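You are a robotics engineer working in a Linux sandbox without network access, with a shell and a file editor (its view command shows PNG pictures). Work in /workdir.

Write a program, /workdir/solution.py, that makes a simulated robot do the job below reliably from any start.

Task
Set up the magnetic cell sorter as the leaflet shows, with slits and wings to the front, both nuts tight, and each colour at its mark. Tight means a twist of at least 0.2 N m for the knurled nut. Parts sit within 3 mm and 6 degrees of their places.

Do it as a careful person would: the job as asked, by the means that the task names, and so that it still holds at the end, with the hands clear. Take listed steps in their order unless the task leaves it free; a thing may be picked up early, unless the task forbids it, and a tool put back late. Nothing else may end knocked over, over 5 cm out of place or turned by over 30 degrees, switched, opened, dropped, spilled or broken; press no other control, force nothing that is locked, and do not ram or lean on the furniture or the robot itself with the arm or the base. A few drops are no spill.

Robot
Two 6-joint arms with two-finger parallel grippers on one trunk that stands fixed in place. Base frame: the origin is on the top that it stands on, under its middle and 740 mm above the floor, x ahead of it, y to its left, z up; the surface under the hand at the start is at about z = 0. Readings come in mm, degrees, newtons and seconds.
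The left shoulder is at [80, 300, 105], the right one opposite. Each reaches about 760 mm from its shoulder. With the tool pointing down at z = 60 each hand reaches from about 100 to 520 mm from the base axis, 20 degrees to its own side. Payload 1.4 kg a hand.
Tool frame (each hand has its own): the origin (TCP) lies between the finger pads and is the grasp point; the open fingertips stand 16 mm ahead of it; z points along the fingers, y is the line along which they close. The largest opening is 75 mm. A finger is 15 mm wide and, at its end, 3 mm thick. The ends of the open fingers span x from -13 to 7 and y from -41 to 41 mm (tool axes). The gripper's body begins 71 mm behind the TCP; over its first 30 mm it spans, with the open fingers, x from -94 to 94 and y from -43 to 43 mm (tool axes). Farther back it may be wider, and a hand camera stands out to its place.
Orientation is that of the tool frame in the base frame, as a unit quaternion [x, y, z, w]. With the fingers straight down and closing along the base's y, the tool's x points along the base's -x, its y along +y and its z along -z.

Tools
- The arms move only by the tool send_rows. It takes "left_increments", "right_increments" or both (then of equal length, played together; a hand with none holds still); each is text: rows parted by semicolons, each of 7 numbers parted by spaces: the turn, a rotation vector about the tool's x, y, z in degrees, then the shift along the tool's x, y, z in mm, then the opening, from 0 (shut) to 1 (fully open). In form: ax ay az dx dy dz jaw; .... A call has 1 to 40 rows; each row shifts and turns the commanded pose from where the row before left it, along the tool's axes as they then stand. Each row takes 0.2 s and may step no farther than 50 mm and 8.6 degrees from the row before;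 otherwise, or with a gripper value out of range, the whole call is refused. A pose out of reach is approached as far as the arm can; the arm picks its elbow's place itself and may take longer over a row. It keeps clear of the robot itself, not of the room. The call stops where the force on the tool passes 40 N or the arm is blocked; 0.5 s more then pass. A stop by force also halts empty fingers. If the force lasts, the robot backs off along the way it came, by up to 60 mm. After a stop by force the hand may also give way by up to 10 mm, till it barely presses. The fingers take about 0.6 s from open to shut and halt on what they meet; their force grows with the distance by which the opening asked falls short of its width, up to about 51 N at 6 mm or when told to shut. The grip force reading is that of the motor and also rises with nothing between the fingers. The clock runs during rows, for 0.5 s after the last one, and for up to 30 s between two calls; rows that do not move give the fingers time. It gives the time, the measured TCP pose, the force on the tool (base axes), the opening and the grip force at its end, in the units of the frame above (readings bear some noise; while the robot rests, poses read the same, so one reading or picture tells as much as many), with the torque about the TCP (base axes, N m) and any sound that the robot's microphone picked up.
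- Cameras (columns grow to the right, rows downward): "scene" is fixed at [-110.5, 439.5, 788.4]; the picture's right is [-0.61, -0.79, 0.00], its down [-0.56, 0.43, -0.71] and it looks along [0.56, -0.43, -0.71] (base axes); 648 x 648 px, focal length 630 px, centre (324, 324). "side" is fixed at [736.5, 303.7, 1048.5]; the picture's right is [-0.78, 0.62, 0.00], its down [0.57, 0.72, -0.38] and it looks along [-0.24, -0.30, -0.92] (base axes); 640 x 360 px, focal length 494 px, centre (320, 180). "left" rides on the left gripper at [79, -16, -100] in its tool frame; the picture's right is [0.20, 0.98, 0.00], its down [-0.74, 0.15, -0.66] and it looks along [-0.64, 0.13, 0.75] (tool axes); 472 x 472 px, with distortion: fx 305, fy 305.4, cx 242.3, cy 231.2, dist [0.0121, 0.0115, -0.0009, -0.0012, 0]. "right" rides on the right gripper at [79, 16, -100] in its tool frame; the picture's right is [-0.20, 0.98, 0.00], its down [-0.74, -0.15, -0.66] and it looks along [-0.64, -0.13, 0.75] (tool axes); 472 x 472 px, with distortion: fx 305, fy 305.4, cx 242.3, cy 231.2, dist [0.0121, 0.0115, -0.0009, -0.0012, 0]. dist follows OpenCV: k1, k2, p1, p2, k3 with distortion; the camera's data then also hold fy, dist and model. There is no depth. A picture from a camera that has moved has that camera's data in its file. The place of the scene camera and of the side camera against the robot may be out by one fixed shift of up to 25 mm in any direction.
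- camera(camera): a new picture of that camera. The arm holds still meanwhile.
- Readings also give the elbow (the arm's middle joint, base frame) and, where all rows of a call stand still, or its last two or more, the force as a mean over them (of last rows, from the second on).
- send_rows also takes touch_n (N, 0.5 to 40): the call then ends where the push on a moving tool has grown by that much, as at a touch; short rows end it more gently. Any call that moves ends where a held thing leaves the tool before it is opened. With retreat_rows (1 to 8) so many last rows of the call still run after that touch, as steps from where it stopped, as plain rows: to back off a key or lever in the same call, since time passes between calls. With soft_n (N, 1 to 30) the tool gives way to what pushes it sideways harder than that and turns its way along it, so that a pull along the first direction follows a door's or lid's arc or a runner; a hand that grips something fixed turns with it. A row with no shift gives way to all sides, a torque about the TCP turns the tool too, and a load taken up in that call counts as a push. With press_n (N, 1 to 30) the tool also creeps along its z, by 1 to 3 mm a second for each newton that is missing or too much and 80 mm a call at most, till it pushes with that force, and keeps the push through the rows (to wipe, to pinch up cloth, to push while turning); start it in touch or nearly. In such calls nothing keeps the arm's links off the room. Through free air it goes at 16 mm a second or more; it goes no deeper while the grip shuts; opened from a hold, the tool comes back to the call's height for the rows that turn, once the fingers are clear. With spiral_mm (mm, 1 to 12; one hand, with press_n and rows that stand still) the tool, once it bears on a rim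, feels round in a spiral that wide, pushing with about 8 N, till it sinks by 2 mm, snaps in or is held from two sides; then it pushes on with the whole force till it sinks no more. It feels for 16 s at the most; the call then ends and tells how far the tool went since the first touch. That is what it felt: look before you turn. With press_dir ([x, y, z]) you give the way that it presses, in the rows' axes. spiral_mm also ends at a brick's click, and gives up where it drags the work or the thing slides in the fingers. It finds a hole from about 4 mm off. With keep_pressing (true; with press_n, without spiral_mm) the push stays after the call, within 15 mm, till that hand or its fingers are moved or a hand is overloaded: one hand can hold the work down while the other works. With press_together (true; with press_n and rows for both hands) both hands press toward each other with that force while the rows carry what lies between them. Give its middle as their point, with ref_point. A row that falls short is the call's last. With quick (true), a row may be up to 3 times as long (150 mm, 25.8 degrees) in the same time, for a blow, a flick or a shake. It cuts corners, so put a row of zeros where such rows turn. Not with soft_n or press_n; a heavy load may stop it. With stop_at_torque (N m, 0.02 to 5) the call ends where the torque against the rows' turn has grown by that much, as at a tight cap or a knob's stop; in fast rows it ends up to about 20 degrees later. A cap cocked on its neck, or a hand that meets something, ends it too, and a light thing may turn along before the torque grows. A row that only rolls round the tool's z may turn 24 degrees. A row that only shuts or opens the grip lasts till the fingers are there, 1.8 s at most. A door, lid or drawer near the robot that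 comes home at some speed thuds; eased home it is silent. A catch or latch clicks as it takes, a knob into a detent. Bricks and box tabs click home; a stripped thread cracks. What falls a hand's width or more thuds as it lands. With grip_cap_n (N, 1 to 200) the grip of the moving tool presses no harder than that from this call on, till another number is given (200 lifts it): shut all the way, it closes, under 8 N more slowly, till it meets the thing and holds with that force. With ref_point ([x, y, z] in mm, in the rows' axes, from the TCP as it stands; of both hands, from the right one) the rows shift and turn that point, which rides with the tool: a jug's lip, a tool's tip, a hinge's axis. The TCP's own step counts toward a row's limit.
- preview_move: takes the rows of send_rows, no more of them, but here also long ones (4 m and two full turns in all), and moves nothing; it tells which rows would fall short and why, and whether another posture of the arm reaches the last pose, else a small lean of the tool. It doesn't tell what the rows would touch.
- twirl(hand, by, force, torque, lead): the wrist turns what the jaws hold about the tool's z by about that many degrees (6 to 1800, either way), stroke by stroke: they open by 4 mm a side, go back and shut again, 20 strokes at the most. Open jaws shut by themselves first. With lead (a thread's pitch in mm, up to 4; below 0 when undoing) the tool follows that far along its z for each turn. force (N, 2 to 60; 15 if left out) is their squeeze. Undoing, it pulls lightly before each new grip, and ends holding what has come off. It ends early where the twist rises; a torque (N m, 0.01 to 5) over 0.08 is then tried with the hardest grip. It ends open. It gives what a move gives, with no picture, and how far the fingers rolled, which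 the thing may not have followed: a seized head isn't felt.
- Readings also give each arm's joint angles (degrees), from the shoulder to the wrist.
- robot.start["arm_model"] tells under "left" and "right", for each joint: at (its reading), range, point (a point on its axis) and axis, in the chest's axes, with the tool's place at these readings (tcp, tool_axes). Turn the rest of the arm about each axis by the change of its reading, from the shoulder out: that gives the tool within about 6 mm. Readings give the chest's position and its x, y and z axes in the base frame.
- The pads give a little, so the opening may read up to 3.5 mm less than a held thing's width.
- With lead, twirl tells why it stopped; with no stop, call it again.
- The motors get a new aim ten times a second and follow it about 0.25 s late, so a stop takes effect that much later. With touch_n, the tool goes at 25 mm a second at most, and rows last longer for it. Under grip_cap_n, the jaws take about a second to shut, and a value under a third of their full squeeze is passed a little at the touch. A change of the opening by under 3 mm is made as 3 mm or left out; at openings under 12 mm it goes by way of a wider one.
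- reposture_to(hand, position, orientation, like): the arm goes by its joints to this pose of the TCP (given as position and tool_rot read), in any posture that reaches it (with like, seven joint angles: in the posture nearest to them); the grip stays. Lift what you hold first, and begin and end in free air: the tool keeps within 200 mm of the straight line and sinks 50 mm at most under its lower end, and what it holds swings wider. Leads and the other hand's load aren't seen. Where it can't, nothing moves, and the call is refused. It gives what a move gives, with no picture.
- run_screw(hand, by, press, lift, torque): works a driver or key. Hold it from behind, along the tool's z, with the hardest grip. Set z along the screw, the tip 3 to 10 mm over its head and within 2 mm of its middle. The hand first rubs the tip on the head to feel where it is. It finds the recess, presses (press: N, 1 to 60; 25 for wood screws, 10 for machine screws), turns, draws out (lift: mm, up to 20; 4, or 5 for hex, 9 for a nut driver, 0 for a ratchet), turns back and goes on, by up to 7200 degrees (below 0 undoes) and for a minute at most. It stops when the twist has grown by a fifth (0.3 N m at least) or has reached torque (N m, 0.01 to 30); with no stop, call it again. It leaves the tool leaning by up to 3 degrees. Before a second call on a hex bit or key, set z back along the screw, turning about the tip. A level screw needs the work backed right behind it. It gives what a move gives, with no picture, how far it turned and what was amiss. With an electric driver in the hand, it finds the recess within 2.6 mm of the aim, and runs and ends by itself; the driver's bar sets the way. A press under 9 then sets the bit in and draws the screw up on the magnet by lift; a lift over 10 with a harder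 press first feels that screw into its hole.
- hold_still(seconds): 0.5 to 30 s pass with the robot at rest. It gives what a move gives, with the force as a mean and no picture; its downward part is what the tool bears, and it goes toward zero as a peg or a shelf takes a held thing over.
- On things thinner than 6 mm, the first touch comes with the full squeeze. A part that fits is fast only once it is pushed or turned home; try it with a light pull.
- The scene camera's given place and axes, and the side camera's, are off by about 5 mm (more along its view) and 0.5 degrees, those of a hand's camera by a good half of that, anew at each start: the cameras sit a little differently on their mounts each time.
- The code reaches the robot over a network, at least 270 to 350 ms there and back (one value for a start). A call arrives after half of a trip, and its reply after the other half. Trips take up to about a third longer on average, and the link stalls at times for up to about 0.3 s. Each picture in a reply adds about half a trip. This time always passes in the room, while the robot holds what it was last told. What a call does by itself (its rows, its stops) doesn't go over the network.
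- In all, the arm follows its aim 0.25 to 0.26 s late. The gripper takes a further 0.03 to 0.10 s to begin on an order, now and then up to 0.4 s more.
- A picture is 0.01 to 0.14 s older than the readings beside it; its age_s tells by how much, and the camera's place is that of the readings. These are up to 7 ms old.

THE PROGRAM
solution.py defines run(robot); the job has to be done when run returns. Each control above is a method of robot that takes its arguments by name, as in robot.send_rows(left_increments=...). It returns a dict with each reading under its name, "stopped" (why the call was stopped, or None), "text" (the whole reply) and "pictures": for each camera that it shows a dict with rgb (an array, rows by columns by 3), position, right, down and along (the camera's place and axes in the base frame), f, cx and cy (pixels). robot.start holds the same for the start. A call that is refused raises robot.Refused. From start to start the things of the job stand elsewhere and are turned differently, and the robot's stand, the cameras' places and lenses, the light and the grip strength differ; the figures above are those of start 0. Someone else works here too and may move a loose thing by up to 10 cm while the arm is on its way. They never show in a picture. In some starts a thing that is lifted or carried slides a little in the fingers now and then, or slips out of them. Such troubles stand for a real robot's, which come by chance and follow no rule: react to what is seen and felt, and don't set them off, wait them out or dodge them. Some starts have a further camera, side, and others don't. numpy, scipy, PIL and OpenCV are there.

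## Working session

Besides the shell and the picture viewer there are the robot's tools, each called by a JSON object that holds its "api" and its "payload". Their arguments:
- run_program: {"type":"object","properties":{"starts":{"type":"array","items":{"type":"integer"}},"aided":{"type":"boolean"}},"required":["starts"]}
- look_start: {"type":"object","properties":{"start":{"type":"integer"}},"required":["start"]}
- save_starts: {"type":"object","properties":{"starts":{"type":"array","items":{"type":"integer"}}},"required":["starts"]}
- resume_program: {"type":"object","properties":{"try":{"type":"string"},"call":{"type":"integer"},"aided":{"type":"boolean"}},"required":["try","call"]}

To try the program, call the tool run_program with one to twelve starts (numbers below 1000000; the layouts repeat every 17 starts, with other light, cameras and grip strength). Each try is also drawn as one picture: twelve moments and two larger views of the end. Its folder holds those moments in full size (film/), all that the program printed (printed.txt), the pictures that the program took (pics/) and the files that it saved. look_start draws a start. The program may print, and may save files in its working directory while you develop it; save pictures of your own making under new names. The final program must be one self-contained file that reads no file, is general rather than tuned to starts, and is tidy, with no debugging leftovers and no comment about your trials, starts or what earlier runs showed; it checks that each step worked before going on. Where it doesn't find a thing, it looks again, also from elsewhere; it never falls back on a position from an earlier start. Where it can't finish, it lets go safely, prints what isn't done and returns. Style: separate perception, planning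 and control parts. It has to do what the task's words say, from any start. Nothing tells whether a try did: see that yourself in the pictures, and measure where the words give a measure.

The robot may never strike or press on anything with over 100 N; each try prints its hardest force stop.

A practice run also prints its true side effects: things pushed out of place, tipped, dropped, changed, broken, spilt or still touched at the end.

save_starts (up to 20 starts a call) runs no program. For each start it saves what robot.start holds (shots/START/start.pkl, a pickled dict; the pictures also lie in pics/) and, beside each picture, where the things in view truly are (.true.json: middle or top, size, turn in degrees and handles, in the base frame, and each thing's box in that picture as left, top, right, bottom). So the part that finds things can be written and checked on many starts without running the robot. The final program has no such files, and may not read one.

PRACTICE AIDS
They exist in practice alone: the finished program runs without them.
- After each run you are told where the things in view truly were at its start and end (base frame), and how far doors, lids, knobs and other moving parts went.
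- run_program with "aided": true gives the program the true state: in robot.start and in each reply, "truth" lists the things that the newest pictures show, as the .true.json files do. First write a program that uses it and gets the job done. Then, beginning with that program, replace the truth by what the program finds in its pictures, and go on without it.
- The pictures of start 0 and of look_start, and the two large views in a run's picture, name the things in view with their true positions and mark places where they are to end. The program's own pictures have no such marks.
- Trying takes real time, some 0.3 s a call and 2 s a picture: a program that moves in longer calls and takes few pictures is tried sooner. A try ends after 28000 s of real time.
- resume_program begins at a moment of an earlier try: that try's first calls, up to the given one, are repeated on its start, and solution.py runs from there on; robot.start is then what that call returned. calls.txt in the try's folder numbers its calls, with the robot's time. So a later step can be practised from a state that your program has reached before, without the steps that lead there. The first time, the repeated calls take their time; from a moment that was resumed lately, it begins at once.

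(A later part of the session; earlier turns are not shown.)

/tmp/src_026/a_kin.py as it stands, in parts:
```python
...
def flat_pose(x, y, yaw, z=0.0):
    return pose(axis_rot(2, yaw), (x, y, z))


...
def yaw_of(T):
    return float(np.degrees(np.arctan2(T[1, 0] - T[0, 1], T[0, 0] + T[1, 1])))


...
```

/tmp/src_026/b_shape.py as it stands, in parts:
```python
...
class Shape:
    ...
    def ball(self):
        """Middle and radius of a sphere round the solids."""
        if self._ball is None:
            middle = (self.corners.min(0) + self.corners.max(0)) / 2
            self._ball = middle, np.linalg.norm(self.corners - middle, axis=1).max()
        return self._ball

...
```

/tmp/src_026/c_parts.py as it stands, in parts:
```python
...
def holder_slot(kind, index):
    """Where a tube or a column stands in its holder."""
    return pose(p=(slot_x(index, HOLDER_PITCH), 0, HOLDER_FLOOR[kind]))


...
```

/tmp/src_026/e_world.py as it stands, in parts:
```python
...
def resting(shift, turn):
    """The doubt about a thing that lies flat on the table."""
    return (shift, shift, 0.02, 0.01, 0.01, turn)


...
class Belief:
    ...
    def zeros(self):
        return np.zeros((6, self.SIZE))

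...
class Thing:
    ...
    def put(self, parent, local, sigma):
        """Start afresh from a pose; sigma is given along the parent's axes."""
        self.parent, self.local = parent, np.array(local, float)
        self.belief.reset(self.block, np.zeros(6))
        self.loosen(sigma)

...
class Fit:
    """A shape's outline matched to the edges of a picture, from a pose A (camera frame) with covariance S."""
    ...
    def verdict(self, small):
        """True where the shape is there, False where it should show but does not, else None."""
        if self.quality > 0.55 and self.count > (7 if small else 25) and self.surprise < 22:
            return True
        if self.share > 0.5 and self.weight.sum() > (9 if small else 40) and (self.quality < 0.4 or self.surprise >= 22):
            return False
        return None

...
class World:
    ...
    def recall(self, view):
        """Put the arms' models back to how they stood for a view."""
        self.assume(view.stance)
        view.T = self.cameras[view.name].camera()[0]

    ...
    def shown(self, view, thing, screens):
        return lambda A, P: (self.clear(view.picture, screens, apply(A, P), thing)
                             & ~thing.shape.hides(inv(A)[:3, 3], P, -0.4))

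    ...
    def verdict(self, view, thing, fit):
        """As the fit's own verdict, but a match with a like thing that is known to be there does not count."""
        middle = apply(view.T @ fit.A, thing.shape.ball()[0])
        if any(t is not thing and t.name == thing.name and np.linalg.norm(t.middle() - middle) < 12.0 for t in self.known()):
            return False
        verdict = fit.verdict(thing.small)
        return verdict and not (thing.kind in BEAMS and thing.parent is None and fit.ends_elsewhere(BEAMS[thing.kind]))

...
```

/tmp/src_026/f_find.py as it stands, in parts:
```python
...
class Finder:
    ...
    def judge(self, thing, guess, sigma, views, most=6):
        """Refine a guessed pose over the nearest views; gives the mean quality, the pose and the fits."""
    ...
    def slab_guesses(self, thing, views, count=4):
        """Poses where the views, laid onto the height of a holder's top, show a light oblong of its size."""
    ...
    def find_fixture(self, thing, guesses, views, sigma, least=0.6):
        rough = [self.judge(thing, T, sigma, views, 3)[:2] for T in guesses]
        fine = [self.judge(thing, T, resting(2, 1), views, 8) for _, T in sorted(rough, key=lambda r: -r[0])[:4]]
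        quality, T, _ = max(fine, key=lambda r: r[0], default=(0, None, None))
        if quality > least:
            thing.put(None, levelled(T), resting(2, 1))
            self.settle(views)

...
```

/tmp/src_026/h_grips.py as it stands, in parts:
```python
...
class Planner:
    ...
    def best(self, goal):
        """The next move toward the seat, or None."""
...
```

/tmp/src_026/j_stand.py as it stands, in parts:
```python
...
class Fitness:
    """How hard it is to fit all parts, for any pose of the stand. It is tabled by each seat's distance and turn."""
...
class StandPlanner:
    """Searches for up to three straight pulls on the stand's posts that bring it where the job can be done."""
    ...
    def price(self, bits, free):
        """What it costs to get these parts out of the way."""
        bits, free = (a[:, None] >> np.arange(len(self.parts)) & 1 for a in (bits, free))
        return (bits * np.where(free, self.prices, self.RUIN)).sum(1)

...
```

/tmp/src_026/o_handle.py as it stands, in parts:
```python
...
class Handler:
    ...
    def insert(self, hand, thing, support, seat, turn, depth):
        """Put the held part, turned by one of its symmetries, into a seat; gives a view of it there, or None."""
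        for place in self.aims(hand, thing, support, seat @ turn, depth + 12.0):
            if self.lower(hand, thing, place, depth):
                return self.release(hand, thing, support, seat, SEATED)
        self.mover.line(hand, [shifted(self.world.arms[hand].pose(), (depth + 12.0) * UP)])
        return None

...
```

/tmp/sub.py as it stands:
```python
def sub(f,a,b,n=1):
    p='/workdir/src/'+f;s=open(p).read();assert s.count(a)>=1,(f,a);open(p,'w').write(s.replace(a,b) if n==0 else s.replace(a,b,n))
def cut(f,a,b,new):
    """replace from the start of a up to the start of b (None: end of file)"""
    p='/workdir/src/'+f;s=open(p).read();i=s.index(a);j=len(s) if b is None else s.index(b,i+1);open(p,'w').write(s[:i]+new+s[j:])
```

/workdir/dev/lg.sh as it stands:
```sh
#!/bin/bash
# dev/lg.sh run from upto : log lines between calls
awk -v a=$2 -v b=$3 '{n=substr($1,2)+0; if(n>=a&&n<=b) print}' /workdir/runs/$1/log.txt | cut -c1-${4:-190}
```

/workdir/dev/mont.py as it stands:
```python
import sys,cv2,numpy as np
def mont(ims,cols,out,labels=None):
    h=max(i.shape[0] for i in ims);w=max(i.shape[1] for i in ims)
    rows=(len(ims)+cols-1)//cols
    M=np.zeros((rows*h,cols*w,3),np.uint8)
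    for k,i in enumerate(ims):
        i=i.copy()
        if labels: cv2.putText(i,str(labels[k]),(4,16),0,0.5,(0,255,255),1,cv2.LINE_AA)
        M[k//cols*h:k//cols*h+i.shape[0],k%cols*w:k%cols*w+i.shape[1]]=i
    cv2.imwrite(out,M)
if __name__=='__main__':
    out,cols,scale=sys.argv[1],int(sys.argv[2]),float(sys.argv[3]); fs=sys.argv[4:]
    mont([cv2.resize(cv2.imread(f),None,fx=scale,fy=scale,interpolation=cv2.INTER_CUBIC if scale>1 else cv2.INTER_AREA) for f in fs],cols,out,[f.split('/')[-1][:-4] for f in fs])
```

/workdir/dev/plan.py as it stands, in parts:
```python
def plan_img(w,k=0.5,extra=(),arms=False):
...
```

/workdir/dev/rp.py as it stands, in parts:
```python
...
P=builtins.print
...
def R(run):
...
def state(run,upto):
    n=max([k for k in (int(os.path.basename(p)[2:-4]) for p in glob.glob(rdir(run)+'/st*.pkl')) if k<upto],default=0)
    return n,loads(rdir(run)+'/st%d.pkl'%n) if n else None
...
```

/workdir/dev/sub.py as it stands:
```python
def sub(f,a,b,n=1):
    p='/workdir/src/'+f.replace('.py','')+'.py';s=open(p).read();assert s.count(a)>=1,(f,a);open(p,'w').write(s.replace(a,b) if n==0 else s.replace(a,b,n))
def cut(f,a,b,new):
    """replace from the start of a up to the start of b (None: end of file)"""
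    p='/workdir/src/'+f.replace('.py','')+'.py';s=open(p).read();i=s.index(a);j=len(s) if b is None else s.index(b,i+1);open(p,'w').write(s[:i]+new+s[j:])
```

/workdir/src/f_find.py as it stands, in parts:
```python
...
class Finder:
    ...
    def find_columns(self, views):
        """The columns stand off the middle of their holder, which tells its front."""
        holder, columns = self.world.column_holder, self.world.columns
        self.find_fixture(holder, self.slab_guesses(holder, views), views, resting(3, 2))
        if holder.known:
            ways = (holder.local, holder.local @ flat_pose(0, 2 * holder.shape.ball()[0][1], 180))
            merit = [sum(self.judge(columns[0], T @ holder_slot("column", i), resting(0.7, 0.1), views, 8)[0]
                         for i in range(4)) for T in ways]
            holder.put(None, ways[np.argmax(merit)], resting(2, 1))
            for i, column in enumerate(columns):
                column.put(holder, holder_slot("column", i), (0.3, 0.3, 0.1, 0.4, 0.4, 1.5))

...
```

```bash
cd /workdir && python3 - <<'EOF'
import sys; sys.path.insert(0,'dev')
from sub import sub,cut
sub('f_find','''        holder, columns = self.world.column_holder, self.world.columns
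        self.find_fixture(holder, self.slab_guesses(holder, views), views, resting(3, 2))
        if holder.known:
            ways = (holder.local, holder.local @ flat_pose(0, 2 * holder.shape.ball()[0][1], 180))
            merit = [sum(self.judge(columns[0], T @ holder_slot("column", i), resting(0.7, 0.1), views, 8)[0]
                         for i in range(4)) for T in ways]
            holder.put(None, ways[np.argmax(merit)], resting(2, 1))
''','''        world, holder, columns = self.world, self.world.column_holder, self.world.columns
        self.find_fixture(holder, self.slab_guesses(holder, views), views, resting(3, 2))
        if holder.known:
            ways, merit = (np.eye(4), flat_pose(0, 2 * holder.shape.ball()[0][1], 180)), np.zeros(2)
            for view in views:
                world.recall(view)
                block = world.fit(view, holder, view.screens, sigma=resting(2, 1))
                for k, i in product((0, 1), range(4 if block.verdict(False) else 0)):
                    fit = Fit(view.picture, columns[i].shape, block.A @ ways[k] @ holder_slot("column", i),
                              0.12 * np.eye(6), world.shown(view, columns[i], view.screens))
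                    merit[k] += fit.quality * (fit.share > 0.25)
            holder.put(None, holder.local @ ways[merit.argmax()], resting(2, 1))
''')
EOF
dev/lg.sh 026_start44 0 330 190 | grep -v "look scene\|look side" | cut -c1-200 | head -80
```

```text
[32 62s] survey: unknown [] stand err(-7 -3 0) yaw 0 rack err(-7 -1 -0) yaw 0 bar err(-7 -1 -0) yaw 0 lying []
[32 62s] >> Drawing the nut nearer.
[32 62s]  rake right nut tip tilt 52 (725 -82) 0 -> (685 -82) 0
[36 90s]   look right seen 3 missed [] | nut True err(1 -2 0) stand True err(0 -2 0) yaw 1 (733.5 -81.1 0.0)
[37 95s] STOP stopped in row 10 (right hand): the force on the tool passed its limit at 40 N (the readings are from after the stop); the commanded pose is now the measured one
[37 95s] >> Trouble: stopped in row 10 (right hand): the force on the tool passed its limit at 40 N (the readings are from after the stop); the commanded pose is now the measured one.
[45 104s]   look right seen 4 missed [] | nut True err(-6 -1 -0) stand True err(-5 -2 -0) yaw 0 (721.3 -80.1 -0.0)
[47 110s]   look right seen 4 missed [] | nut True err(-6 -0 -0) stand None err(-6 -1 -0) yaw 0 (720.9 -79.2 -0.0)
[47 110s]  locate nut True (720 -81 -0) yaw 0 up 1.00 err(-7 -2 -0)
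[47 110s] >> Drawing the nut nearer.
[47 110s]  rake right nut tip tilt 59 (720 -81) 0 -> (661 -69) 0
[49 116s]   look right seen 3 missed [] | nut True err(-6 -1 -0) stand None err(-6 -1 -0) yaw 0 (720.7 -80.0 -0.0)
[55 124s]   look right seen 2 missed ['nut'] | nut False err(4 3 -3) TILT 26 stand True err(-7 -2 0) yaw 1 (701.1 -76.0 -0.0)
[56 126s]   scraped (721 -80) 0 err(29 0 -0) F (0 0 -0)
[61 132s]   look right seen 4 missed [] | nut True err(-5 -1 -0) stand None err(-6 -1 0) yaw 0 (686.1 -81.3 -0.0)
[64 138s]   look right seen 4 missed [] | nut True err(0 -2 -0) stand True err(-2 -1 0) yaw 1 (691.3 -81.5 -0.0)
[64 138s]  locate nut True (691 -82 -0) yaw 0 up 1.00 err(-0 -2 -0)
[64 138s] >> Setting the rack aside.
[64 138s]  grasp right rack (464 -14 18) tilt 20 grip (-2 -0 29) q (37 44 68 53 101 33)
[66 151s]   look right seen 6 missed [] | rack True err(-6 -1 -0) yaw 0 stand True err(-2 1 0) yaw 1
[70 157s]   unsettled (1.1 1.0 -1.4 0.0 0.0 0.1)
[71 158s]   shut 37.8
[73 161s]  lay rack (380 -290) yaw 0
[75 164s]   look right seen 3 missed [] | rack True err(-8 -3 1) yaw 0 stand None err(-2 1 0) yaw 1 (9.7 -0.5 30.1)
[81 173s]   look right seen 4 missed [] | rack True err(-8 -3 0) yaw 0 stand None err(-2 1 0) yaw 1
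[81 173s] >> Moving the stand.
[81 173s]  tow left (98+10.4j) (715 106) 112 -> (663 62) 155
[81 173s]  grasp left stand (715 106 77) tilt 58 grip (98 10 62) q (6 43 78 3 75 -10)
[84 182s]   look left seen 1 missed [] | stand True err(-2 -0 0) yaw 1
[87 187s]   shut 13.4
[91 198s]   drag miss (3.7 7.3 1.6 -2.0 0.6 -8.1) F (-17 11 0)
[98 208s]   look left seen 1 missed [] | stand True err(-6 -1 0) yaw -0
[101 218s]   look right seen 1 missed [] | stand True err(-6 -1 0) yaw -0
[101 218s]  locate stand True (653 52 0) yaw 155 up 1.00 err(-6 -1 0) yaw -0
[101 218s] >> Moving the stand.
[101 218s]  tow right (98+10.4j) (653 52) 155 -> (548 40) 175
[101 218s]  grasp right stand (653 52 77) tilt 58 grip (98 10 62) q (38 44 78 2 90 0)
[103 226s]   look right seen 1 missed [] | stand True err(-6 -2 0) yaw 0
[107 232s]   shut 13.6
[111 241s]   drag miss (-2.2 8.8 -3.0 -0.4 2.5 10.6) F (11 -7 -1)
[118 251s]   look right seen 4 missed ['nut'] | stand True err(-5 -1 0) yaw -0
[121 259s]   look left seen 4 missed [] | stand True err(-5 -1 0) yaw -0
[121 259s]  locate stand True (554 7 0) yaw 165 up 1.00 err(-5 -1 0) yaw -0
[121 259s] >> Taking the rack.
[121 259s]  grasp right rack (381 -288 18) tilt 44 grip (17 -0 35) q (3 -10 144 3 92 2)
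[124 273s]   look right seen 3 missed [] | rack True err(-8 -2 -0) yaw 0 stand None err(-5 -1 0) yaw -0
[127 278s]   shut 37.7
[132 293s]   unsettled (1.8 1.0 6.2 0.7 -1.1 -0.2)
[134 293s]   look right seen 4 missed [] | rack True err(-5 -1 -1) yaw 0 stand True err(-5 -1 0) yaw -0 (32.8 0.5 13.7)
[141 307s]   lower False (1.5 -2.4 3.9 0.0 -0.3 -0.1) F (5 5 1) q (38 56 43 46 123 45)
[144 312s]   unsettled (0.0 -0.3 5.8 0.3 -0.7 -0.0)
[146 312s]   look right seen 4 missed [] | rack True err(-5 -1 -1) yaw -0 stand True err(-4 -1 0) yaw -0 (32.7 0.5 13.9)
[148 317s]   look left seen 6 missed [] | rack True err(-5 -0 1) yaw -0 stand True err(-4 -1 0) yaw -0 (33.0 0.5 13.4)
[158 337s]   unsettled (0.8 0.6 -1.1 0.1 -1.2 0.0)
[159 340s]   lower False (1.9 -2.3 5.8 0.0 -0.2 -0.3) F (5 5 3) q (38 57 41 47 123 46)
[164 345s]   look right seen 4 missed [] | rack True err(-4 1 -1) yaw -0 stand True err(-4 -1 0) yaw -0 (32.8 0.5 14.0)
[173 359s]   unsettled (0.7 0.6 5.0 -0.2 -0.5 -0.3)
[174 362s]   lower True (1.8 -1.2 1.3 0.1 -0.0 -0.0) F (6 6 1) q (38 58 40 48 122 46)
[179 367s]   look right seen 1 missed ['rack', 'nut'] | rack False err(-4 -1 -1) yaw 180 stand None err(-4 -1 0) yaw -0
[181 372s]   look right seen 4 missed ['nut'] | rack True err(-4 -1 -1) yaw 180 stand True err(-4 -1 0) yaw -0
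[183 378s]   look right seen 3 missed ['green strainer'] | rack True err(-4 -1 -1) yaw 179 stand True err(-4 -1 0) yaw -0
[187 382s]   look right seen 4 missed ['green strainer', 'nut'] | rack True err(-4 -1 -1) yaw 179 stand True err(-5 -1 0) yaw -0
[190 388s]   look right seen 5 missed ['nut'] | rack True err(-4 -1 -1) yaw 179 stand True err(-5 -1 0) yaw -0
[190 388s]  locate nut True (613 -83 -0) yaw 0 up 1.00 err(-78 -3 -0)
[190 388s] >> Taking the green tube.
[190 388s]  grasp left green tube (206 129 42) tilt 47 grip (-0 4 61) q (24 -17 138 55 43 -84)
[194 400s]   look left seen 10 missed [] | green tube True err(-5 -1 -0) stand None err(-5 -1 0) yaw -0
[198 407s]   shut 11.3
[204 415s]   look right seen 1 missed ['green strainer'] | green tube None err(-6 0 -0) stand None err(-5 -1 0) yaw -0 (42.2 -0.0 43.9)
[206 418s]   look right seen 1 missed ['green strainer'] | green tube None err(-6 0 -0) stand None err(-5 -1 0) yaw -0 (42.2 -0.0 43.9)
[206 418s]  locate green strainer True (490 145 10) yaw -122 up -0.01 err(-6 -2 -1) TILT 91
[209 430s]   look left seen 7 missed [] | green tube True err(-3 -2 -0) stand True err(-5 -1 0) yaw -0 (42.4 -0.0 44.0)
[218 441s]   unsettled (-1.0 0.8 -0.3 0.7 2.1 0.1)
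[222 449s]   lower True (-0.2 -2.8 0.1 -0.7 0.0 -0.1) F (5 -3 5) q (29 51 52 27 88 -1)
[226 454s]   look left seen 7 missed [] | green tube True err(-5 -1 -0) stand True err(-5 -1 0) yaw -0
[226 454s] >> Taking the orange tube.
[226 454s]  grasp right orange tube (289 99 42) tilt 47 grip (0 -4 61) q (59 13 114 8 81 -7)
[230 464s]   look right seen 5 missed [] | orange tube None err(-6 -1 -0) stand None err(-5 -1 0) yaw -0
[233 471s]   shut 11.2
[237 477s]   look right seen 4 missed [] | orange tube True err(-8 -3 0) stand None err(-5 -1 0) yaw -0 (43.0 0.1 43.9)
```

View /workdir/runs/026_start44/film.png

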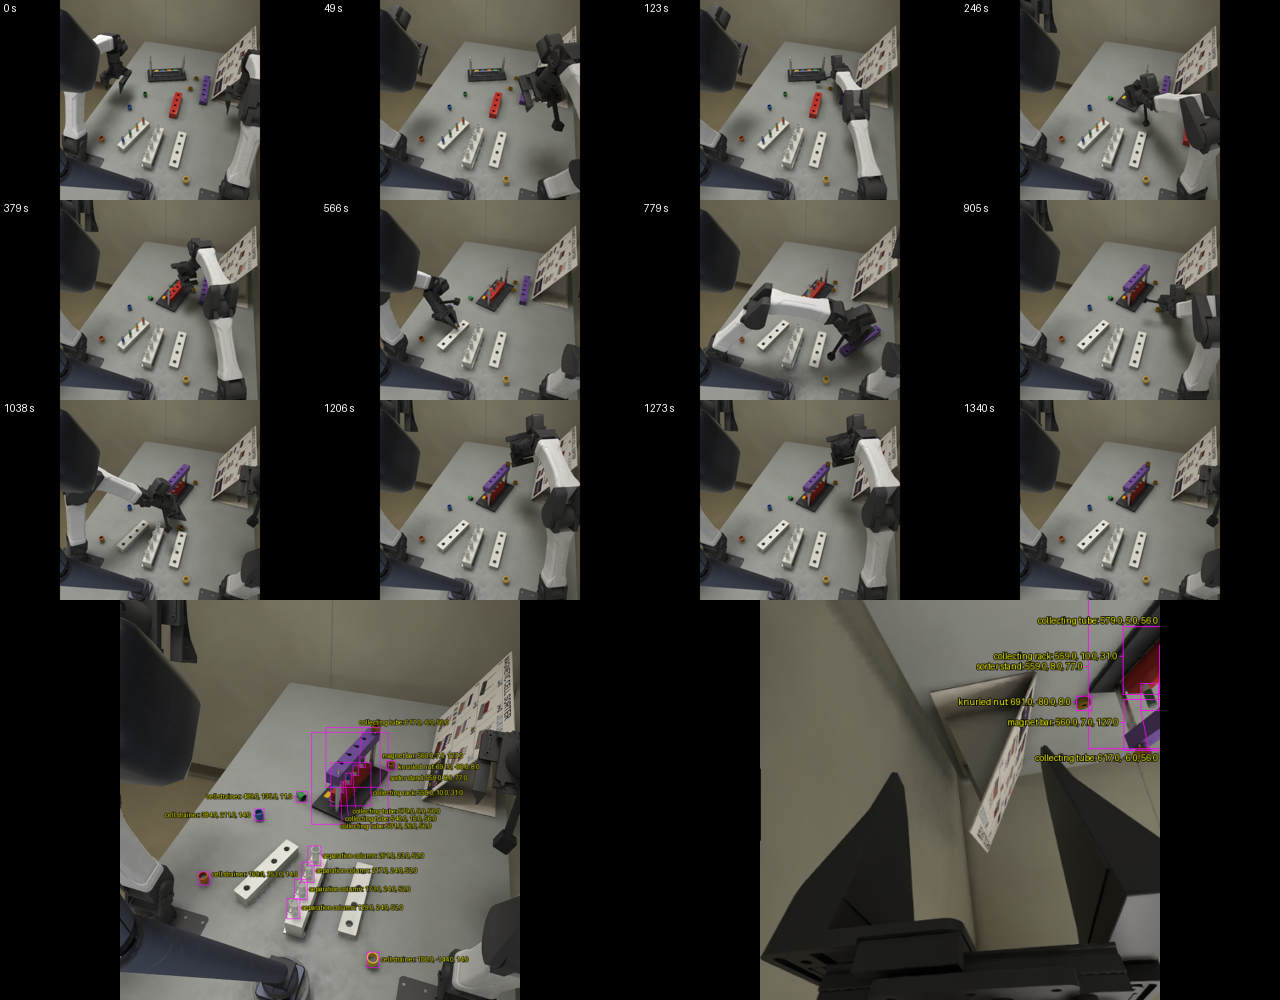

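```bash
cd /workdir && cat src/j_stand.py
```

```text
# ------------------------------------------- planning: a good place for the stand

ORDER = ("rack", "tube", "bar", "nut", "column", "strainer")
SEATS = {"rack": 1, "tube": 4, "bar": 1, "nut": 2, "column": 4, "strainer": 4}
POSTS = np.array([-POST_X, POST_X]) + 1j * POST_Y


def built(world, T, kind):
    """(shape, pose) of the stand at T and of all that sits on it before a kind of part is due."""
    shapes = {thing.kind: thing.shape for thing in world.things}
    return [(world.stand.shape, T)] + [(shapes[earlier], T @ seat_on_stand(earlier, i))
                                       for earlier in ORDER[:ORDER.index(kind)] for i in range(SEATS[earlier])]


def turned_about(place, grip, headings):
    """Tool poses that hold an upright part at a place with a grip, for each heading of the fingers."""
    return pose(axis_rot(2, headings + 90.0 - np.angle(planar(grip[:3, 1]), deg=True)), place) @ grip


def longest_stroke(arm, place, grip, room=None, heights=(-7.0, 18.0)):
    """The headings at which the longest clockwise stroke on a nut begins and ends."""
    headings = np.angle(planar(place) - arm.root(), deg=True) + np.arange(112.0, -113.0, -4.0)
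    tools = turned_about(place, grip, headings)
    q, slack = arm.kin.inverse(inv(arm.foot) @ np.stack([shifted(tools, (0, 0, z)) for z in heights]))
    ok = slack.min(0) > 6.0
    if room is not None and ok.any():
        ok[ok] = room.clearance(arm.hand, q[0, ok], 38.0, alone=True) > 2.0
    ends = np.flatnonzero(np.diff(np.concatenate([[0], ok, [0]]))).reshape(-1, 2)
    first, last = max(ends, key=lambda run: run[1] - run[0], default=(0, 1))
    return headings[first], headings[last - 1]


class Fitness:
    """How hard it is to fit all parts, for any pose of the stand. It is tabled by each seat's distance and turn."""

    RADII, TURNS, WORST = np.arange(180.0, 700.0, 20.0), np.arange(0.0, 361.0, 12.0), 80.0
    SAMPLES = {"rack": ((0,), 1.0), "tube": ((0, 3), 1.0), "bar": ((0,), 2.0), "nut": ((0, 1), 1.0),
               "column": ((0, 3), 1.0), "strainer": ((0, 3), 1.0)}

    def __init__(self, world):
        self.world, self.tables = world, {}
        movable = [thing for thing in world.things if thing.kind in ("stand", *ORDER) and thing.kind != "column"]
        rooms = {column: Room(world, [column, *movable]) for column in world.columns if column.known}
        for hand, arm in world.arms.items():
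            for kind in ORDER:
                thing = next(t for t in world.things if t.kind == kind)
                grips = self.between_posts(hand) if kind == "rack" else grips_for(thing, np.eye(4), (0, -40, 40), TILTS[TILTS >= 0])
                turns = self.TURNS if kind in ("rack", "bar", "column") else np.zeros(1)
                seats = shifted(lying_at(arm.root() + self.RADII[:, None], np.exp(1j * np.radians(turns))),
                                seat_on_stand(kind)[2, 3] * UP)
                if kind == "column":
                    taking = np.array([rate(arm, kind, column.pose(), grips, lift_for(column), room, True)[0]
                                       for column, room in rooms.items()] or [0.0])
                    grips = grips.cheapest(np.minimum(taking, taking.min(0) + 4.0).mean(0), 160)[0]
                if kind == "nut":
                    arcs = [max(np.subtract(*longest_stroke(arm, T[0, :3, 3], grip)) for grip in grips.poses) for T in seats]
                    cost = 400.0 / (np.array(arcs)[:, None] + 1.0)
                else:
                    cost = (rate(arm, kind, seats, grips, rise_for(kind), turning=thing.small)[0] + grips.cost).min(-1, initial=np.inf)
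                cost = np.broadcast_to(np.minimum(cost, self.WORST), (len(self.RADII), len(self.TURNS)))
                self.tables[hand, kind] = 0.7 * cost + 0.3 * maximum_filter(cost, 3, mode=("nearest", "wrap"))

    def between_posts(self, hand):
        """The grips on the rack with which the hand fits between the stand's posts."""
        grips, (points, girth) = grips_for(self.world.rack, np.eye(4)), hand_points(hand, 47)
        tools = np.stack([shifted(seat_on_stand("rack") @ grips.poses, (0, 0, z)) for z in (0, rise_for("rack"))])
        gap = (self.world.stand.shape.distance(carry(tools, points)) - girth).min((0, 2))
        return grips.cheapest(np.where(gap > 4.0, 8.0 / np.maximum(gap, 4.0), np.inf), 90)[0]

    def __call__(self, place, turn):
        total = 0.0
        for kind, (indices, weight) in self.SAMPLES.items():
            for index in indices:
                seat, costs = place + turn * planar(seat_on_stand(kind, index)[:3, 3]), []
                for hand, arm in self.world.arms.items():
                    out = seat - arm.root()
                    at = [(np.abs(out) - self.RADII[0]) / 20.0, np.angle(turn / out, deg=True) % 360.0 / 12.0]
                    costs.append(map_coordinates(self.tables[hand, kind], at, order=1, cval=self.WORST))
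                total = total + weight * np.min(costs, 0)
        return total


class Tow(NamedTuple):
    """A pull on one post of the stand: the tool's poses, and the stand's poses that they bring along."""
    hand: str
    post: complex
    tools: np.ndarray
    track: np.ndarray


class Shift(NamedTuple):
    """The pulls that bring the stand to a pose, and the loose parts that must be moved first."""
    score: float
    tows: list
    goal: np.ndarray
    in_the_way: list


class StandPlanner:
    """Searches for up to three straight pulls on the stand's posts that bring it where the job can be done."""

    STEP, STEPS, GYRATION, MARGIN, RUIN = 20.0, 11, 90.0, 16.0, 120.0
    WAYS = np.exp(2j * np.pi * np.arange(16) / 16)
    RIM = np.concatenate([np.linspace(a, b, n, endpoint=False) for a, b, n in (
        (-117 - 57j, 117 - 57j, 9), (117 - 57j, 117 + 57j, 5), (117 + 57j, -117 + 57j, 9), (-117 + 57j, -117 - 57j, 5))])
    GRIPS = np.array([(62, 58), (72, 50), (85, 42), (98, 28)], float)
    WALLS = {"rack": 18.0, "tube": 48.0, "bar": 93.0, "nut": 142.0, "column": 175.0, "strainer": 205.0}
    NODE = np.dtype([("place", complex), ("turn", complex), ("cost", float), ("touched", int), ("barred", int),
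                     ("free", int), ("parent", int), ("post", complex), ("way", complex), ("steps", int)])

    def __init__(self, world, fitness):
        self.world, self.fitness, T = world, fitness, world.stand.pose()
        self.parts = [t for t in world.known() if t.kind in ORDER and not t.seated]
        self.loose = [t for t in self.parts if t.parent is None]
        self.room = Room(world, [world.stand, *self.loose])
        self.nodes = np.array([(planar(T[:3, 3]), planar(T[:3, 0]), 0, 0, 0, 0, -1, 0, 0, 0)], self.NODE)
        bare = Room(world, [world.stand, *self.parts])
        self.accesses = [self.access(part, bare) for part in self.parts]
        self.prices = np.array([self.RUIN if part not in self.loose else 6.0 if part.kind == "strainer" else 4.0 for part in self.parts])
        self.note_barred(self.nodes)
        self.chart()
        self.grow()

    def access(self, part, room):
        """Spheres that cover the arm, for each of a few ways to take a part; None if there is no way at all."""
        ways, T = [], part.pose()
        grips = grips_for(part, T)
        for arm in self.world.arms.values():
            cost, turn = rate(arm, part.kind, T, grips, lift_for(part), room, True)
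            chosen = []
            for k in np.argsort(cost + grips.cost)[:(cost + grips.cost < 14.0).sum()]:
                tool = T @ symmetries(part.kind)[turn[k]] @ grips.poses[k]
                if len(chosen) < 3 and all(np.linalg.norm(apply(tool, (0, 0, -150)) - apply(B, (0, 0, -150))) > 50 for B in chosen):
                    chosen.append(tool)
            ways += [(arm, np.stack([tool, shifted(tool, (0, 0, 20))])) for tool in chosen]
        pull = None if ways or part not in self.loose else Raker(self.world, part, room).best()
        ways += [(self.world.arms[pull.hand], pull.tools[[0, -1]])] if pull else []
        return np.array([apply(arm.foot, arm.kin.spheres(arm.kin.inverse(inv(arm.foot) @ tools)[0])[0])
                         for arm, tools in ways]) if ways else None

    def note_barred(self, nodes):
        """Note for each pose of the stand, as bits, the parts that it keeps the arms from and those free so far."""
        nodes["barred"] = 0
        for i, (part, balls) in enumerate(zip(self.parts, self.accesses)):
            if balls is not None:
                low = balls[..., 2].min((0, 1)) < 255.0
                z, radii = balls[..., low, 2], Kinematics.RADII[low]
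                flat = planar(balls[..., low, :])
                near = np.flatnonzero(np.abs(nodes["place"][:, None] - flat.ravel()).min(1) < 200.0)
                at = (flat - nodes["place"][near, None, None, None]) / nodes["turn"][near, None, None, None]
                x, y = np.abs(at.real), at.imag
                gaps = [np.maximum(np.hypot(dx.clip(0), dy.clip(0)), dz) for dx, dy, dz in (
                    (x - 117, np.abs(y) - 57, z - 14), (x - 105, np.abs(y) - 18, z - self.WALLS[part.kind]),
                    (np.abs(x - POST_X) - 6, np.abs(y - POST_Y) - 6, z - POST_TOP))]
                nodes["barred"][near] |= (np.min(gaps, 0) < radii + 6.0).any((2, 3)).all(1) << i
        nodes["free"] |= ~nodes["barred"]

    def price(self, bits, free):
        """What it costs to get these parts out of the way."""
        bits, free = (a[:, None] >> np.arange(len(self.parts)) & 1 for a in (bits, free))
        return (bits * np.where(free, self.prices, self.RUIN)).sum(1)

    def cells(self, nodes):
        return self.room.cell(spatial(nodes["place"][:, None] + nodes["turn"][:, None] * self.RIM))

    def chart(self):
        """Maps of where the stand's rim may be, and of the loose parts that it would touch there."""
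        def apart(taken):
            return cv2.distanceTransform((~taken).astype(np.uint8), cv2.DIST_L2, 3) * Room.CELL

        def too_near(distance):
            return distance < min(self.MARGIN, distance[self.cells(self.nodes)].min() - 2.5)

        grid = spatial(planar(np.moveaxis(np.indices(Room.CELLS), 0, -1) * Room.CELL + Room.CORNER))
        self.open = ~too_near(apart(self.room.height > 0)) & ~too_near(self.world.inland(grid) + self.MARGIN + 8.0)
        self.touches = np.zeros(Room.CELLS, int)
        for i, part in enumerate(self.parts):
            if part in self.loose:
                taken = np.zeros(Room.CELLS, bool)
                taken[self.room.cell(apply(part.pose(), part.shape.skin(5.0)))] = True
                self.touches |= too_near(apart(taken) - 4.0) << i

    def grow(self):
        roots, first = np.array([arm.root() for arm in self.world.arms.values()]), 0
        for _ in range(3):
            parent, post, way = (a.ravel() for a in np.meshgrid(np.arange(first, len(self.nodes)), POSTS, self.WAYS))
            front, first = self.nodes[parent], len(self.nodes)
            front["parent"], front["post"], front["way"], front["steps"] = parent, post, way, 0
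            front["cost"] += 2.0
            reach, found = np.ones((len(front), 2), bool), [self.nodes[:0]]
            for _ in range(self.STEPS + 1):
                distance = np.abs((front["place"] + front["turn"] * front["post"])[:, None] - roots)
                reach &= (distance > 270.0) & (distance < 690.0)
                cells = self.cells(front)
                front["touched"] |= np.bitwise_or.reduce(self.touches[cells], 1)
                alive = reach.any(1) & self.open[cells].all(1)
                front, reach = front[alive], reach[alive]
                found.append(front[front["steps"] > 1])
                front["place"], front["turn"] = towed(front["place"], front["turn"], front["post"], self.STEP * front["way"], self.GYRATION)
                front["steps"] += 1
                front["cost"] += 0.1
            found = np.concatenate(found)
            found["cost"] += self.price(found["touched"] & ~self.nodes["touched"][found["parent"]], found["free"])
            nodes = np.concatenate([self.nodes, found])
            cell = np.stack([nodes["place"].real / 25.0, nodes["place"].imag / 25.0, np.angle(nodes["turn"], deg=True) / 12.0])
            stuck = self.price(np.full(len(nodes), -1), self.nodes["free"][nodes["parent"].clip(0)]) // self.RUIN
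            rank = np.argsort(nodes["cost"])
            keep = rank[np.unique((np.array([1e6, 1e3, 1.0]) @ cell.round() + 1e9 * stuck)[rank], return_index=True)[1]]
            found = nodes[keep[keep >= first]]
            self.note_barred(found)
            self.nodes = np.concatenate([self.nodes, found])

    def tow(self, node):
        """How a hand can make the pull that leads to a node, or None."""
        start = self.nodes[node["parent"]]
        states = [(start["place"], start["turn"])]
        for _ in range(node["steps"]):
            states.append(towed(*states[-1], node["post"], self.STEP * node["way"], self.GYRATION))
        place, turn = np.array(states).T
        track, post, best = lying_at(place, turn), place + turn * node["post"], (np.inf, None)
        grip, swerve, share = (a.reshape(-1, 1) for a in np.meshgrid(np.arange(4), np.arange(-60, 61, 15), (1.0, 0.5, 0.0)))
        some = np.linspace(0, len(post) - 1, 4).round().astype(int)
        for hand, arm in self.world.arms.items():
            out, (z, tilt) = post - arm.root(), np.moveaxis(self.GRIPS[grip], -1, 0)
            slip = np.angle(turn / turn[0] * out[0] / out, deg=True)
            tools = pose(tool_rot(np.angle(out, deg=True) + swerve + share * slip, tilt), spatial(post, z))
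            checked = np.concatenate([tools[:, some], tools[:, [0, -1]] @ pose(p=(0, 0, -55.0))], 1)
            q, slack = arm.kin.inverse(inv(arm.foot) @ checked)
            fit = np.flatnonzero(slack.min(1) > 6.0)
            if len(fit):
                balls = carry(inv(track[[*some, 0, -1]]) @ arm.foot, arm.kin.spheres(q[fit])[0])
                own = np.delete(self.world.stand.shape.distance(balls) - arm.kin.RADII, (16, 17, 18, 19), -1).min((1, 2))
                gap = np.minimum(self.room.clearance(hand, q[fit], 40.0, alone=True).min(1), own)
                cost = (np.where(gap > 8.0, 30.0 / np.maximum(gap, 8.0), np.inf) + 15.0 / slack[fit].min(1) + z[fit, 0] / 40.0
                        + (swerve[fit, 0] / 60.0) ** 2 + (1.0 - share[fit, 0]) * np.abs(slip[-1]) / 40.0)
                best = min(best, (cost.min(), Tow(hand, node["post"], tools[fit[cost.argmin()]], track)), key=lambda r: r[0])
        return best[1]

    def workable(self, T):
        """Whether the hands have room at the outer seats of the stand at a pose."""
        for kinds, stage in ((("rack", "tube", "bar"), "rack"), (("nut", "column", "strainer"), "nut")):
            room = Room(self.world, [self.world.stand, *self.loose], built(self.world, T, stage))
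            for part in {part.kind: part for part in self.parts if part.kind in kinds}.values():
                grips = grips_for(part, np.eye(4), tilts=TILTS[5::2] if part.small else TILTS)
                for index in Fitness.SAMPLES[part.kind][0]:
                    if not any(rate(arm, part.kind, T @ seat_on_stand(part.kind, index), grips, rise_for(part.kind), room)[0].min() < 9.0
                               for arm in self.world.arms.values()):
                        return False
        return True

    def best(self):
        """The best shift of the stand; it may be none."""
        nodes = self.nodes
        score = (nodes["cost"] + self.fitness(nodes["place"], nodes["turn"])
                 + self.price(nodes["barred"] & ~nodes["touched"], nodes["free"]))
        tows, cramped = {}, []
        for k in np.argsort(score)[:400]:
            chain, node = [k], nodes[k]
            while nodes[chain[0]]["parent"] >= 0:
                chain.insert(0, nodes[chain[0]]["parent"])
            if any(abs(node["place"] - other["place"]) + 100.0 * abs(node["turn"] - other["turn"]) < 45.0 for other in cramped):
                continue
            for index in chain[1:]:
                if index not in tows:
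                    tows[index] = self.tow(nodes[index])
                if tows[index] is None:
                    break
            else:
                goal = lying_at(node["place"], node["turn"])
                if len(cramped) > 12 or self.workable(goal):
                    bits = (node["touched"] | node["barred"]) & nodes[0]["free"]
                    return Shift(score[k], [tows[i] for i in chain[1:]], goal,
                                 [part for i, part in enumerate(self.parts) if bits >> i & 1 and part in self.loose])
                cramped.append(node)
        return Shift(np.inf, [], self.world.stand.pose(), [])
```

```bash
cd /workdir && cat > /tmp/c4.py <<'EOF'
exec(open('/workdir/dev/rp.py').read())
ims=[]
for at in (65,82,102,122):
    n,j=state('026_start44',at); w=j.world; globals()['JOB']=j
    f=j.fitness or Fitness(w)
    sp=StandPlanner(w,f); sh=sp.best(); nodes=sp.nodes
    fit=f(nodes['place'],nodes['turn']); bar=sp.price(nodes['barred']&~nodes['touched'],nodes['free'])
    P(n,'score %.1f'%sh.score,'goal',sh.goal[:2,3].round(),round(yaw_of(sh.goal)),[(t.hand,t.post) for t in sh.tows],[t.name for t in sh.in_the_way],'nodes',len(nodes),'here fit %.1f bar %.1f'%(fit[0],bar[0]))
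    sc=nodes['cost']+fit+bar
    for k in np.argsort(sc)[:5]: P('    ',np.round(nodes['place'][k]),round(np.angle(nodes['turn'][k],deg=True)),'cost %.1f fit %.1f bar %.1f'%(nodes['cost'][k],fit[k],bar[k]),[p.name for i,p in enumerate(sp.parts) if nodes['touched'][k]>>i&1],[p.name for i,p in enumerate(sp.parts) if nodes['barred'][k]>>i&1])
    P('   not free',[p.name for i,p in enumerate(sp.parts) if not nodes['free'][0]>>i&1])
    ims.append(plan_img(w))
cv2.imwrite('/tmp/a.png',cv2.resize(np.hstack([ims[0],ims[-1]]),None,fx=.7,fy=.7,interpolation=cv2.INTER_AREA))
EOF
OMP_NUM_THREADS=1 python /tmp/c4.py
```

```text
64 score 32.7 goal [447.  30.] -148 [('left', np.complex128(98+10.4j)), ('right', np.complex128(98+10.4j)), ('left', np.complex128(-98+10.4j))] ['rack'] nodes 4078 here fit 880.0 bar 0.0
     (447+30j) -148 cost 12.1 fit 20.6 bar 0.0 ['rack'] ['rack']
     (431+40j) -155 cost 12.2 fit 20.7 bar 0.0 ['rack'] ['rack']
     (414-18j) 161 cost 12.3 fit 19.0 bar 4.0 ['rack'] ['rack', 'nut']
     (399+49j) -124 cost 18.6 fit 16.7 bar 0.0 ['rack', 'green strainer'] ['green strainer']
     (379+52j) -111 cost 18.8 fit 16.6 bar 0.0 ['rack', 'green strainer'] ['green strainer']
   not free []
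81 score 30.3 goal [425.   6.] 156 [('left', np.complex128(98+10.4j)), ('right', np.complex128(98+10.4j)), ('left', np.complex128(-98+10.4j))] [] nodes 4034 here fit 880.0 bar 0.0
     (425+6j) 156 cost 8.2 fit 22.1 bar 0.0 [] []
     (419-15j) 129 cost 8.5 fit 18.9 bar 4.0 [] ['nut']
     (424-7j) 135 cost 8.4 fit 19.0 bar 4.0 [] ['nut']
     (410+39j) -118 cost 14.5 fit 16.9 bar 0.0 ['green strainer'] ['green strainer']
     (420+38j) -124 cost 14.4 fit 17.0 bar 0.0 ['green strainer'] ['green strainer']
   not free []
101 score 26.0 goal [435. -25.] -123 [('right', np.complex128(98+10.4j)), ('right', np.complex128(98+10.4j)), ('right', np.complex128(-98+10.4j))] [] nodes 5681 here fit 705.6 bar 0.0
     (435-25j) -123 cost 7.8 fit 18.2 bar 0.0 [] []
     (399-89j) -117 cost 8.1 fit 18.1 bar 0.0 [] []
     (411-72j) -118 cost 8.0 fit 18.4 bar 0.0 [] []
     (396-113j) -126 cost 8.1 fit 18.5 bar 0.0 [] []
     (409-24j) -106 cost 8.1 fit 18.6 bar 0.0 [] []
   not free []
121 score 23.4 goal [433.  -1.] -135 [('right', np.complex128(98+10.4j)), ('left', np.complex128(-98+10.4j))] [] nodes 17250 here fit 345.9 bar 240.0
     (433-1j) -135 cost 5.2 fit 18.2 bar 0.0 [] []
     (435-18j) -115 cost 5.4 fit 18.1 bar 0.0 [] []
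     (440-26j) -122 cost 5.3 fit 18.5 bar 0.0 [] []
     (424+16j) -147 cost 5.0 fit 18.9 bar 0.0 [] []
     (422+1j) -147 cost 5.0 fit 19.1 bar 0.0 [] []
   not free ['nut', 'nut']
```

View /tmp/a.png

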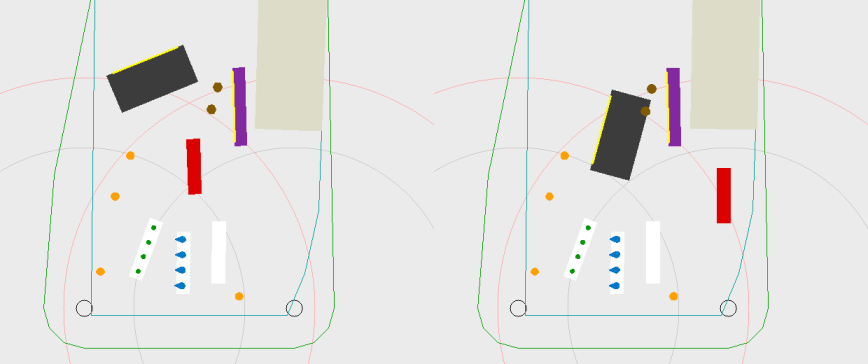

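```bash
cd /workdir && cat > /tmp/c5.py <<'EOF'
exec(open('/workdir/dev/rp.py').read())
L=R('026_start44')
for k in range(33,42):
    n,kw,r=L[k]
    if 'right_position' in r: P(k,n,len(kw.get('right_increments','').split(';')),r['right_position'],r['right_joint angles'],r['right_wrist_force'],r['stopped'] and 'STOP')
P(L[37][1]); P(L[37][2]['text'][:500])
EOF
OMP_NUM_THREADS=1 python /tmp/c5.py; cat src/i_rake.py
```

```text
33 send_rows 23 [735.7, -67.9, 84.6] [23.0, 66.4, 0.0, 36.1, 17.8, 92.9, -71.9] [-12.3, -6.1, -1.6] None
37 send_rows 10 [741.2, -64.6, 47.8] [23.1, 72.3, 0.0, 31.6, 17.9, 93.0, -72.3] [-7.9, -2.7, -1.2] STOP
38 send_rows 1 [742.4, -63.8, 54.4] [23.1, 72.0, 0.0, 31.4, 17.7, 93.0, -72.4] [11.2, 4.6, -0.8] None
39 send_rows 1 [743.2, -64.4, 54.2] [23.0, 71.6, 0.0, 32.4, 16.5, 93.0, -72.5] [0.7, 1.3, -0.5] None
40 send_rows 4 [719.8, -71.3, 123.9] [23.3, 57.5, 0.0, 45.4, 16.0, 93.1, -72.3] [5.6, 1.7, 2.4] None
{'right_increments': '1.311 -0.344 0.321 1.253 -9.569 -2.778 0.000;-0.688 0.131 -0.017 1.087 6.137 3.641 0.000;-0.755 -0.122 0.045 -0.734 6.557 4.212 0.000;-1.163 -0.192 0.070 -1.120 10.008 6.603 0.000;-0.685 0.091 0.084 0.636 5.999 4.288 0.000;-0.315 0.045 -0.005 0.349 2.747 1.941 0.000;0.000 0.000 0.000 0.000 0.000 0.000 0.000;0.000 0.000 0.000 0.000 0.000 0.000 0.000;0.000 0.000 0.000 0.000 0.000 0.000 0.000;0.000 0.000 0.000 0.000 0.000 0.000 0.000'}
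time_s: 94.9
left_position: [295.9, 301.9, 296.3]
left_tool_rot: [-0.001, 0.959, 0.003, 0.283]
left_wrist_force: [1.0, -0.6, -0.5]
left_mean force: [0.05, -0.22, -0.31]
left_torque: [-0.01, -0.05, -0.03]
left_gripper_width: 75.0
left_grip_force: 0.0
left_joint angles: [-0.2, -15.5, 0.0, 79.2, 83.4, 90.3, -0.2]
left_elbow: [9.1, 300.0, 358.8]
right_position: [741.2, -64.6, 47.8]
right_tool_rot: [0.638, -0.597, 0.223, -0.432]
right_wrist_force: [-7.9, -2.7, -1.2]
right_mean force: [-24.75, -11.28,


# --------------------------------------- planning: sliding things on the table

def towed(place, turn, point, step, gyration):
    """Where a thing slides to when a point of it, about which it can swivel, is moved by a short step."""
    lever = point * turn
    after = turn * np.exp(1j * np.imag(np.conj(lever) * step) / (gyration ** 2 + np.abs(point) ** 2))
    return place + lever + step - point * after, after


class Pull(NamedTuple):
    """A pull along the table: the tool's poses, and the poses of the part that they bring along."""
    cost: float
    hand: str
    gripped: bool
    tools: np.ndarray
    track: np.ndarray


class Raker:
    """Plans to draw a part nearer that lies too far off to be lifted: by its end, or with a fingertip on its top."""

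    TIP = np.array([(x, y, 15.3) for x in (5.8, -7.5) for y in (-3.0, 3.0)])
    STANCES = np.array(list(product(np.arange(-45, 46, 7.5), (36, 42, 47, 52, 56, 59, 62, 64, 66, 68, 70),
                                    np.arange(-105, 106, 15))), float)
    STEP, STEPS, HOVER, OVERHANG = 20.0, 10, 22.0, 7.0

    def __init__(self, world, thing, room=None):
        self.world, self.thing, self.room = world, thing, room or Room(world, [thing])
        self.T = thing.pose()
        self.skin = apply(self.T, thing.shape.skin(10.0))
        self.top, self.middle = self.skin[:, 2].max(), planar(apply(self.T, thing.shape.ball()[0]))

    def reach(self, hand, tools):
        """The joint angles for poses of the tool, and whether the arm can stretch that far."""
        arm = self.world.arms[hand]
        q = arm.kin.inverse(inv(arm.foot) @ tools)[0]
        return q, arm.kin.room(q + arm.kin.STRETCH) > 1.5

    def gap(self, hand, tools, width):
        """The free room round the arm at poses of the tool; negative where they are out of reach."""
        q, fit = self.reach(hand, tools)
        gap = np.full(fit.shape, -1.0)
        if fit.any():
            gap[fit] = self.room.clearance(hand, q[fit], width, floor=7.0, alone=True)
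        return gap

    def touches(self, hand, spot):
        """(cost, tool pose, point of contact) for the shut fingers laid over the part's far edge, or as near that as they get."""
        arm = self.world.arms[hand]
        outward = np.exp(1j * np.angle(spot - arm.root()))
        swerve, tilt, roll = self.STANCES[::1 if self.thing.small else 4].T
        R = tool_rot(np.angle(outward, deg=True) + swerve, tilt) @ axis_rot(2, roll)
        corners = carry(pose(R), self.TIP)
        weight = np.exp(corners[..., 2:].min(1, keepdims=True) - corners[..., 2:])
        tip = (weight * corners).sum(1) / weight.sum(1)
        ahead = outward * np.exp(1j * np.radians(swerve))[:, None]
        along = np.arange(0.0, 250.0, 2.0)
        inside = self.thing.shape.distance(apply(inv(self.T), spatial(spot + along * ahead, 0.7 * self.top))) < 1.0
        edge = (along * inside).max(1)
        along = edge[:, None] + np.arange(self.OVERHANG, -(12.0 if self.thing.small else 24.0), -4.0)
        tools = pose(R[:, None], spatial(spot + along * ahead, self.top) - tip[:, None])
        q, reach = self.reach(hand, tools)
        stance, step = np.nonzero(reach)
        if self.thing.small:    # it tumbles unless the flat of the finger lies over all of it, nearly level
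            cost = 2.5 * np.minimum(step, 4) + (0.6 * np.maximum(55.0 - tilt, 0.0) + 4.0 * np.cos(np.radians(roll)) ** 2)[stance]
        else:
            cost = np.minimum(step, 4) + np.abs(np.sin(np.radians(2 * roll)))[stance]
        cost = (cost + 0.04 * tilt[stance] + ((q[reach, 4] - 90.0) / 25.0) ** 2 + 0.06 * np.maximum(42.0 - q[reach, 2], 0.0)
                + arm.shyness(tools[reach]))
        tools, contacts, found = tools[reach], (spot + np.minimum(along, edge[:, None]) * ahead)[reach], []
        for some in np.array_split(np.argsort(cost), len(cost) // 300 + 1):
            if len(found) < 20 and len(some):
                gap = np.minimum(self.gap(hand, tools[some], 0.0), self.gap(hand, shifted(tools[some], self.HOVER * UP), 0.0))
                found += [(cost[k] + 25.0 / free, tools[k], contacts[k]) for k, free in zip(some, gap) if free > 4.0]
        return found

    def grips(self, hand):
        """(cost, tool pose, None) for grips on a long part."""
        reach = self.thing.shape.corners[:, 0].max() - 12.0
        grips = grips_for(self.thing, self.T, reach * np.array([-1, -0.8, 0.8, 1]))
        cost, turn = rate(self.world.arms[hand], self.thing.kind, self.T, grips, 5.0, self.room, True)
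        tools = self.T @ symmetries(self.thing.kind)[turn] @ grips.poses
        return [(0.3 * cost[k], tools[k], None) for k in np.flatnonzero(np.isfinite(cost))]

    def worth(self, poses):
        """How hard it is to grip the part at each of these poses."""
        grips, middle = grips_for(self.thing, self.T), planar(carry(poses, self.thing.shape.ball()[0][None])[:, 0])
        return np.min([np.minimum((rate(arm, self.thing.kind, poses, grips, Planner.LIFT)[0] + grips.cost).min(-1), 14.0)
                       + 0.06 * np.maximum(np.abs(middle - arm.root()) - 590.0, 0) for arm in self.world.arms.values()], 0)

    def pull(self, hand, cost, tool, contact, swerve):
        back = self.world.arms[hand].root() - planar(tool[:3, 3]) if contact is None else -planar(tool[:3, 2])
        way = self.STEP * np.exp(1j * (np.angle(back) + np.radians(swerve)))
        tools = pose(tool[:3, :3], tool[:3, 3] + spatial(way * np.arange(self.STEPS)))
        states, shape = [(self.middle, 1.0 + 0j)], self.thing.shape
        point = 0.0 if contact is None or self.thing.small else contact - self.middle
        for _ in tools[1:]:
            states.append(towed(*states[-1], point, way, 0.6 * shape.ball()[1]))
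        moves = lying_at(*np.array(states).T) @ pose(p=-spatial(self.middle))
        swept = self.room.gaps(carry(moves, self.skin * (1, 1, 0)))
        gap = np.minimum.accumulate(self.gap(hand, tools, 0.0 if contact is not None else HANDLING[self.thing.kind].width + SPARE))
        count = int(np.cumprod((gap > 3.0) & (swept >= min(swept[0], 8.0))).sum())
        if count < 3:
            return None
        costs = self.worth(moves[2:count] @ self.T) + 0.15 * np.arange(2, count) + 15.0 / gap[2:count]
        count = costs.argmin() + 3
        return Pull(cost + costs.min() + (swerve / 15.0) ** 2, hand, contact is None, tools[:count], moves[:count] @ self.T)

    def holds(self):
        """(hand, cost, tool pose, point of contact) for the best few ways to get hold of the part."""
        half = 0.0 if self.thing.small else self.thing.shape.corners[:, 0].max() - 14.0
        spots = self.middle + planar(self.T[:3, 0]) * np.unique(half * np.linspace(-1, 1, 5))
        found = []
        for hand in HANDS:
            for some in [self.touches(hand, spot) for spot in spots] + ([] if self.thing.small else [self.grips(hand)]):
                found += [(hand, *hold) for hold in sorted(some, key=lambda hold: hold[0])[:(12 if self.thing.small else 4):3]]
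        return found

    def frees(self, pull):
        """Whether the part can be taken after a pull, or has at least come in from afar."""
        T, arms = pull.track[-1], self.world.arms.values()
        return (min(abs(self.middle - arm.root()) for arm in arms) > 600.0
                or any(np.isfinite(rate(arm, self.thing.kind, T, grips_for(self.thing, T), Planner.LIFT, self.room, True)[0]).any()
                       for arm in arms))

    def best(self):
        """The best pull, or None."""
        pulls = [self.pull(*hold, swerve) for hold in self.holds() for swerve in (0.0, -18.0, 18.0)]
        return next(filter(self.frees, sorted(filter(None, pulls), key=lambda pull: pull.cost)), None)
```

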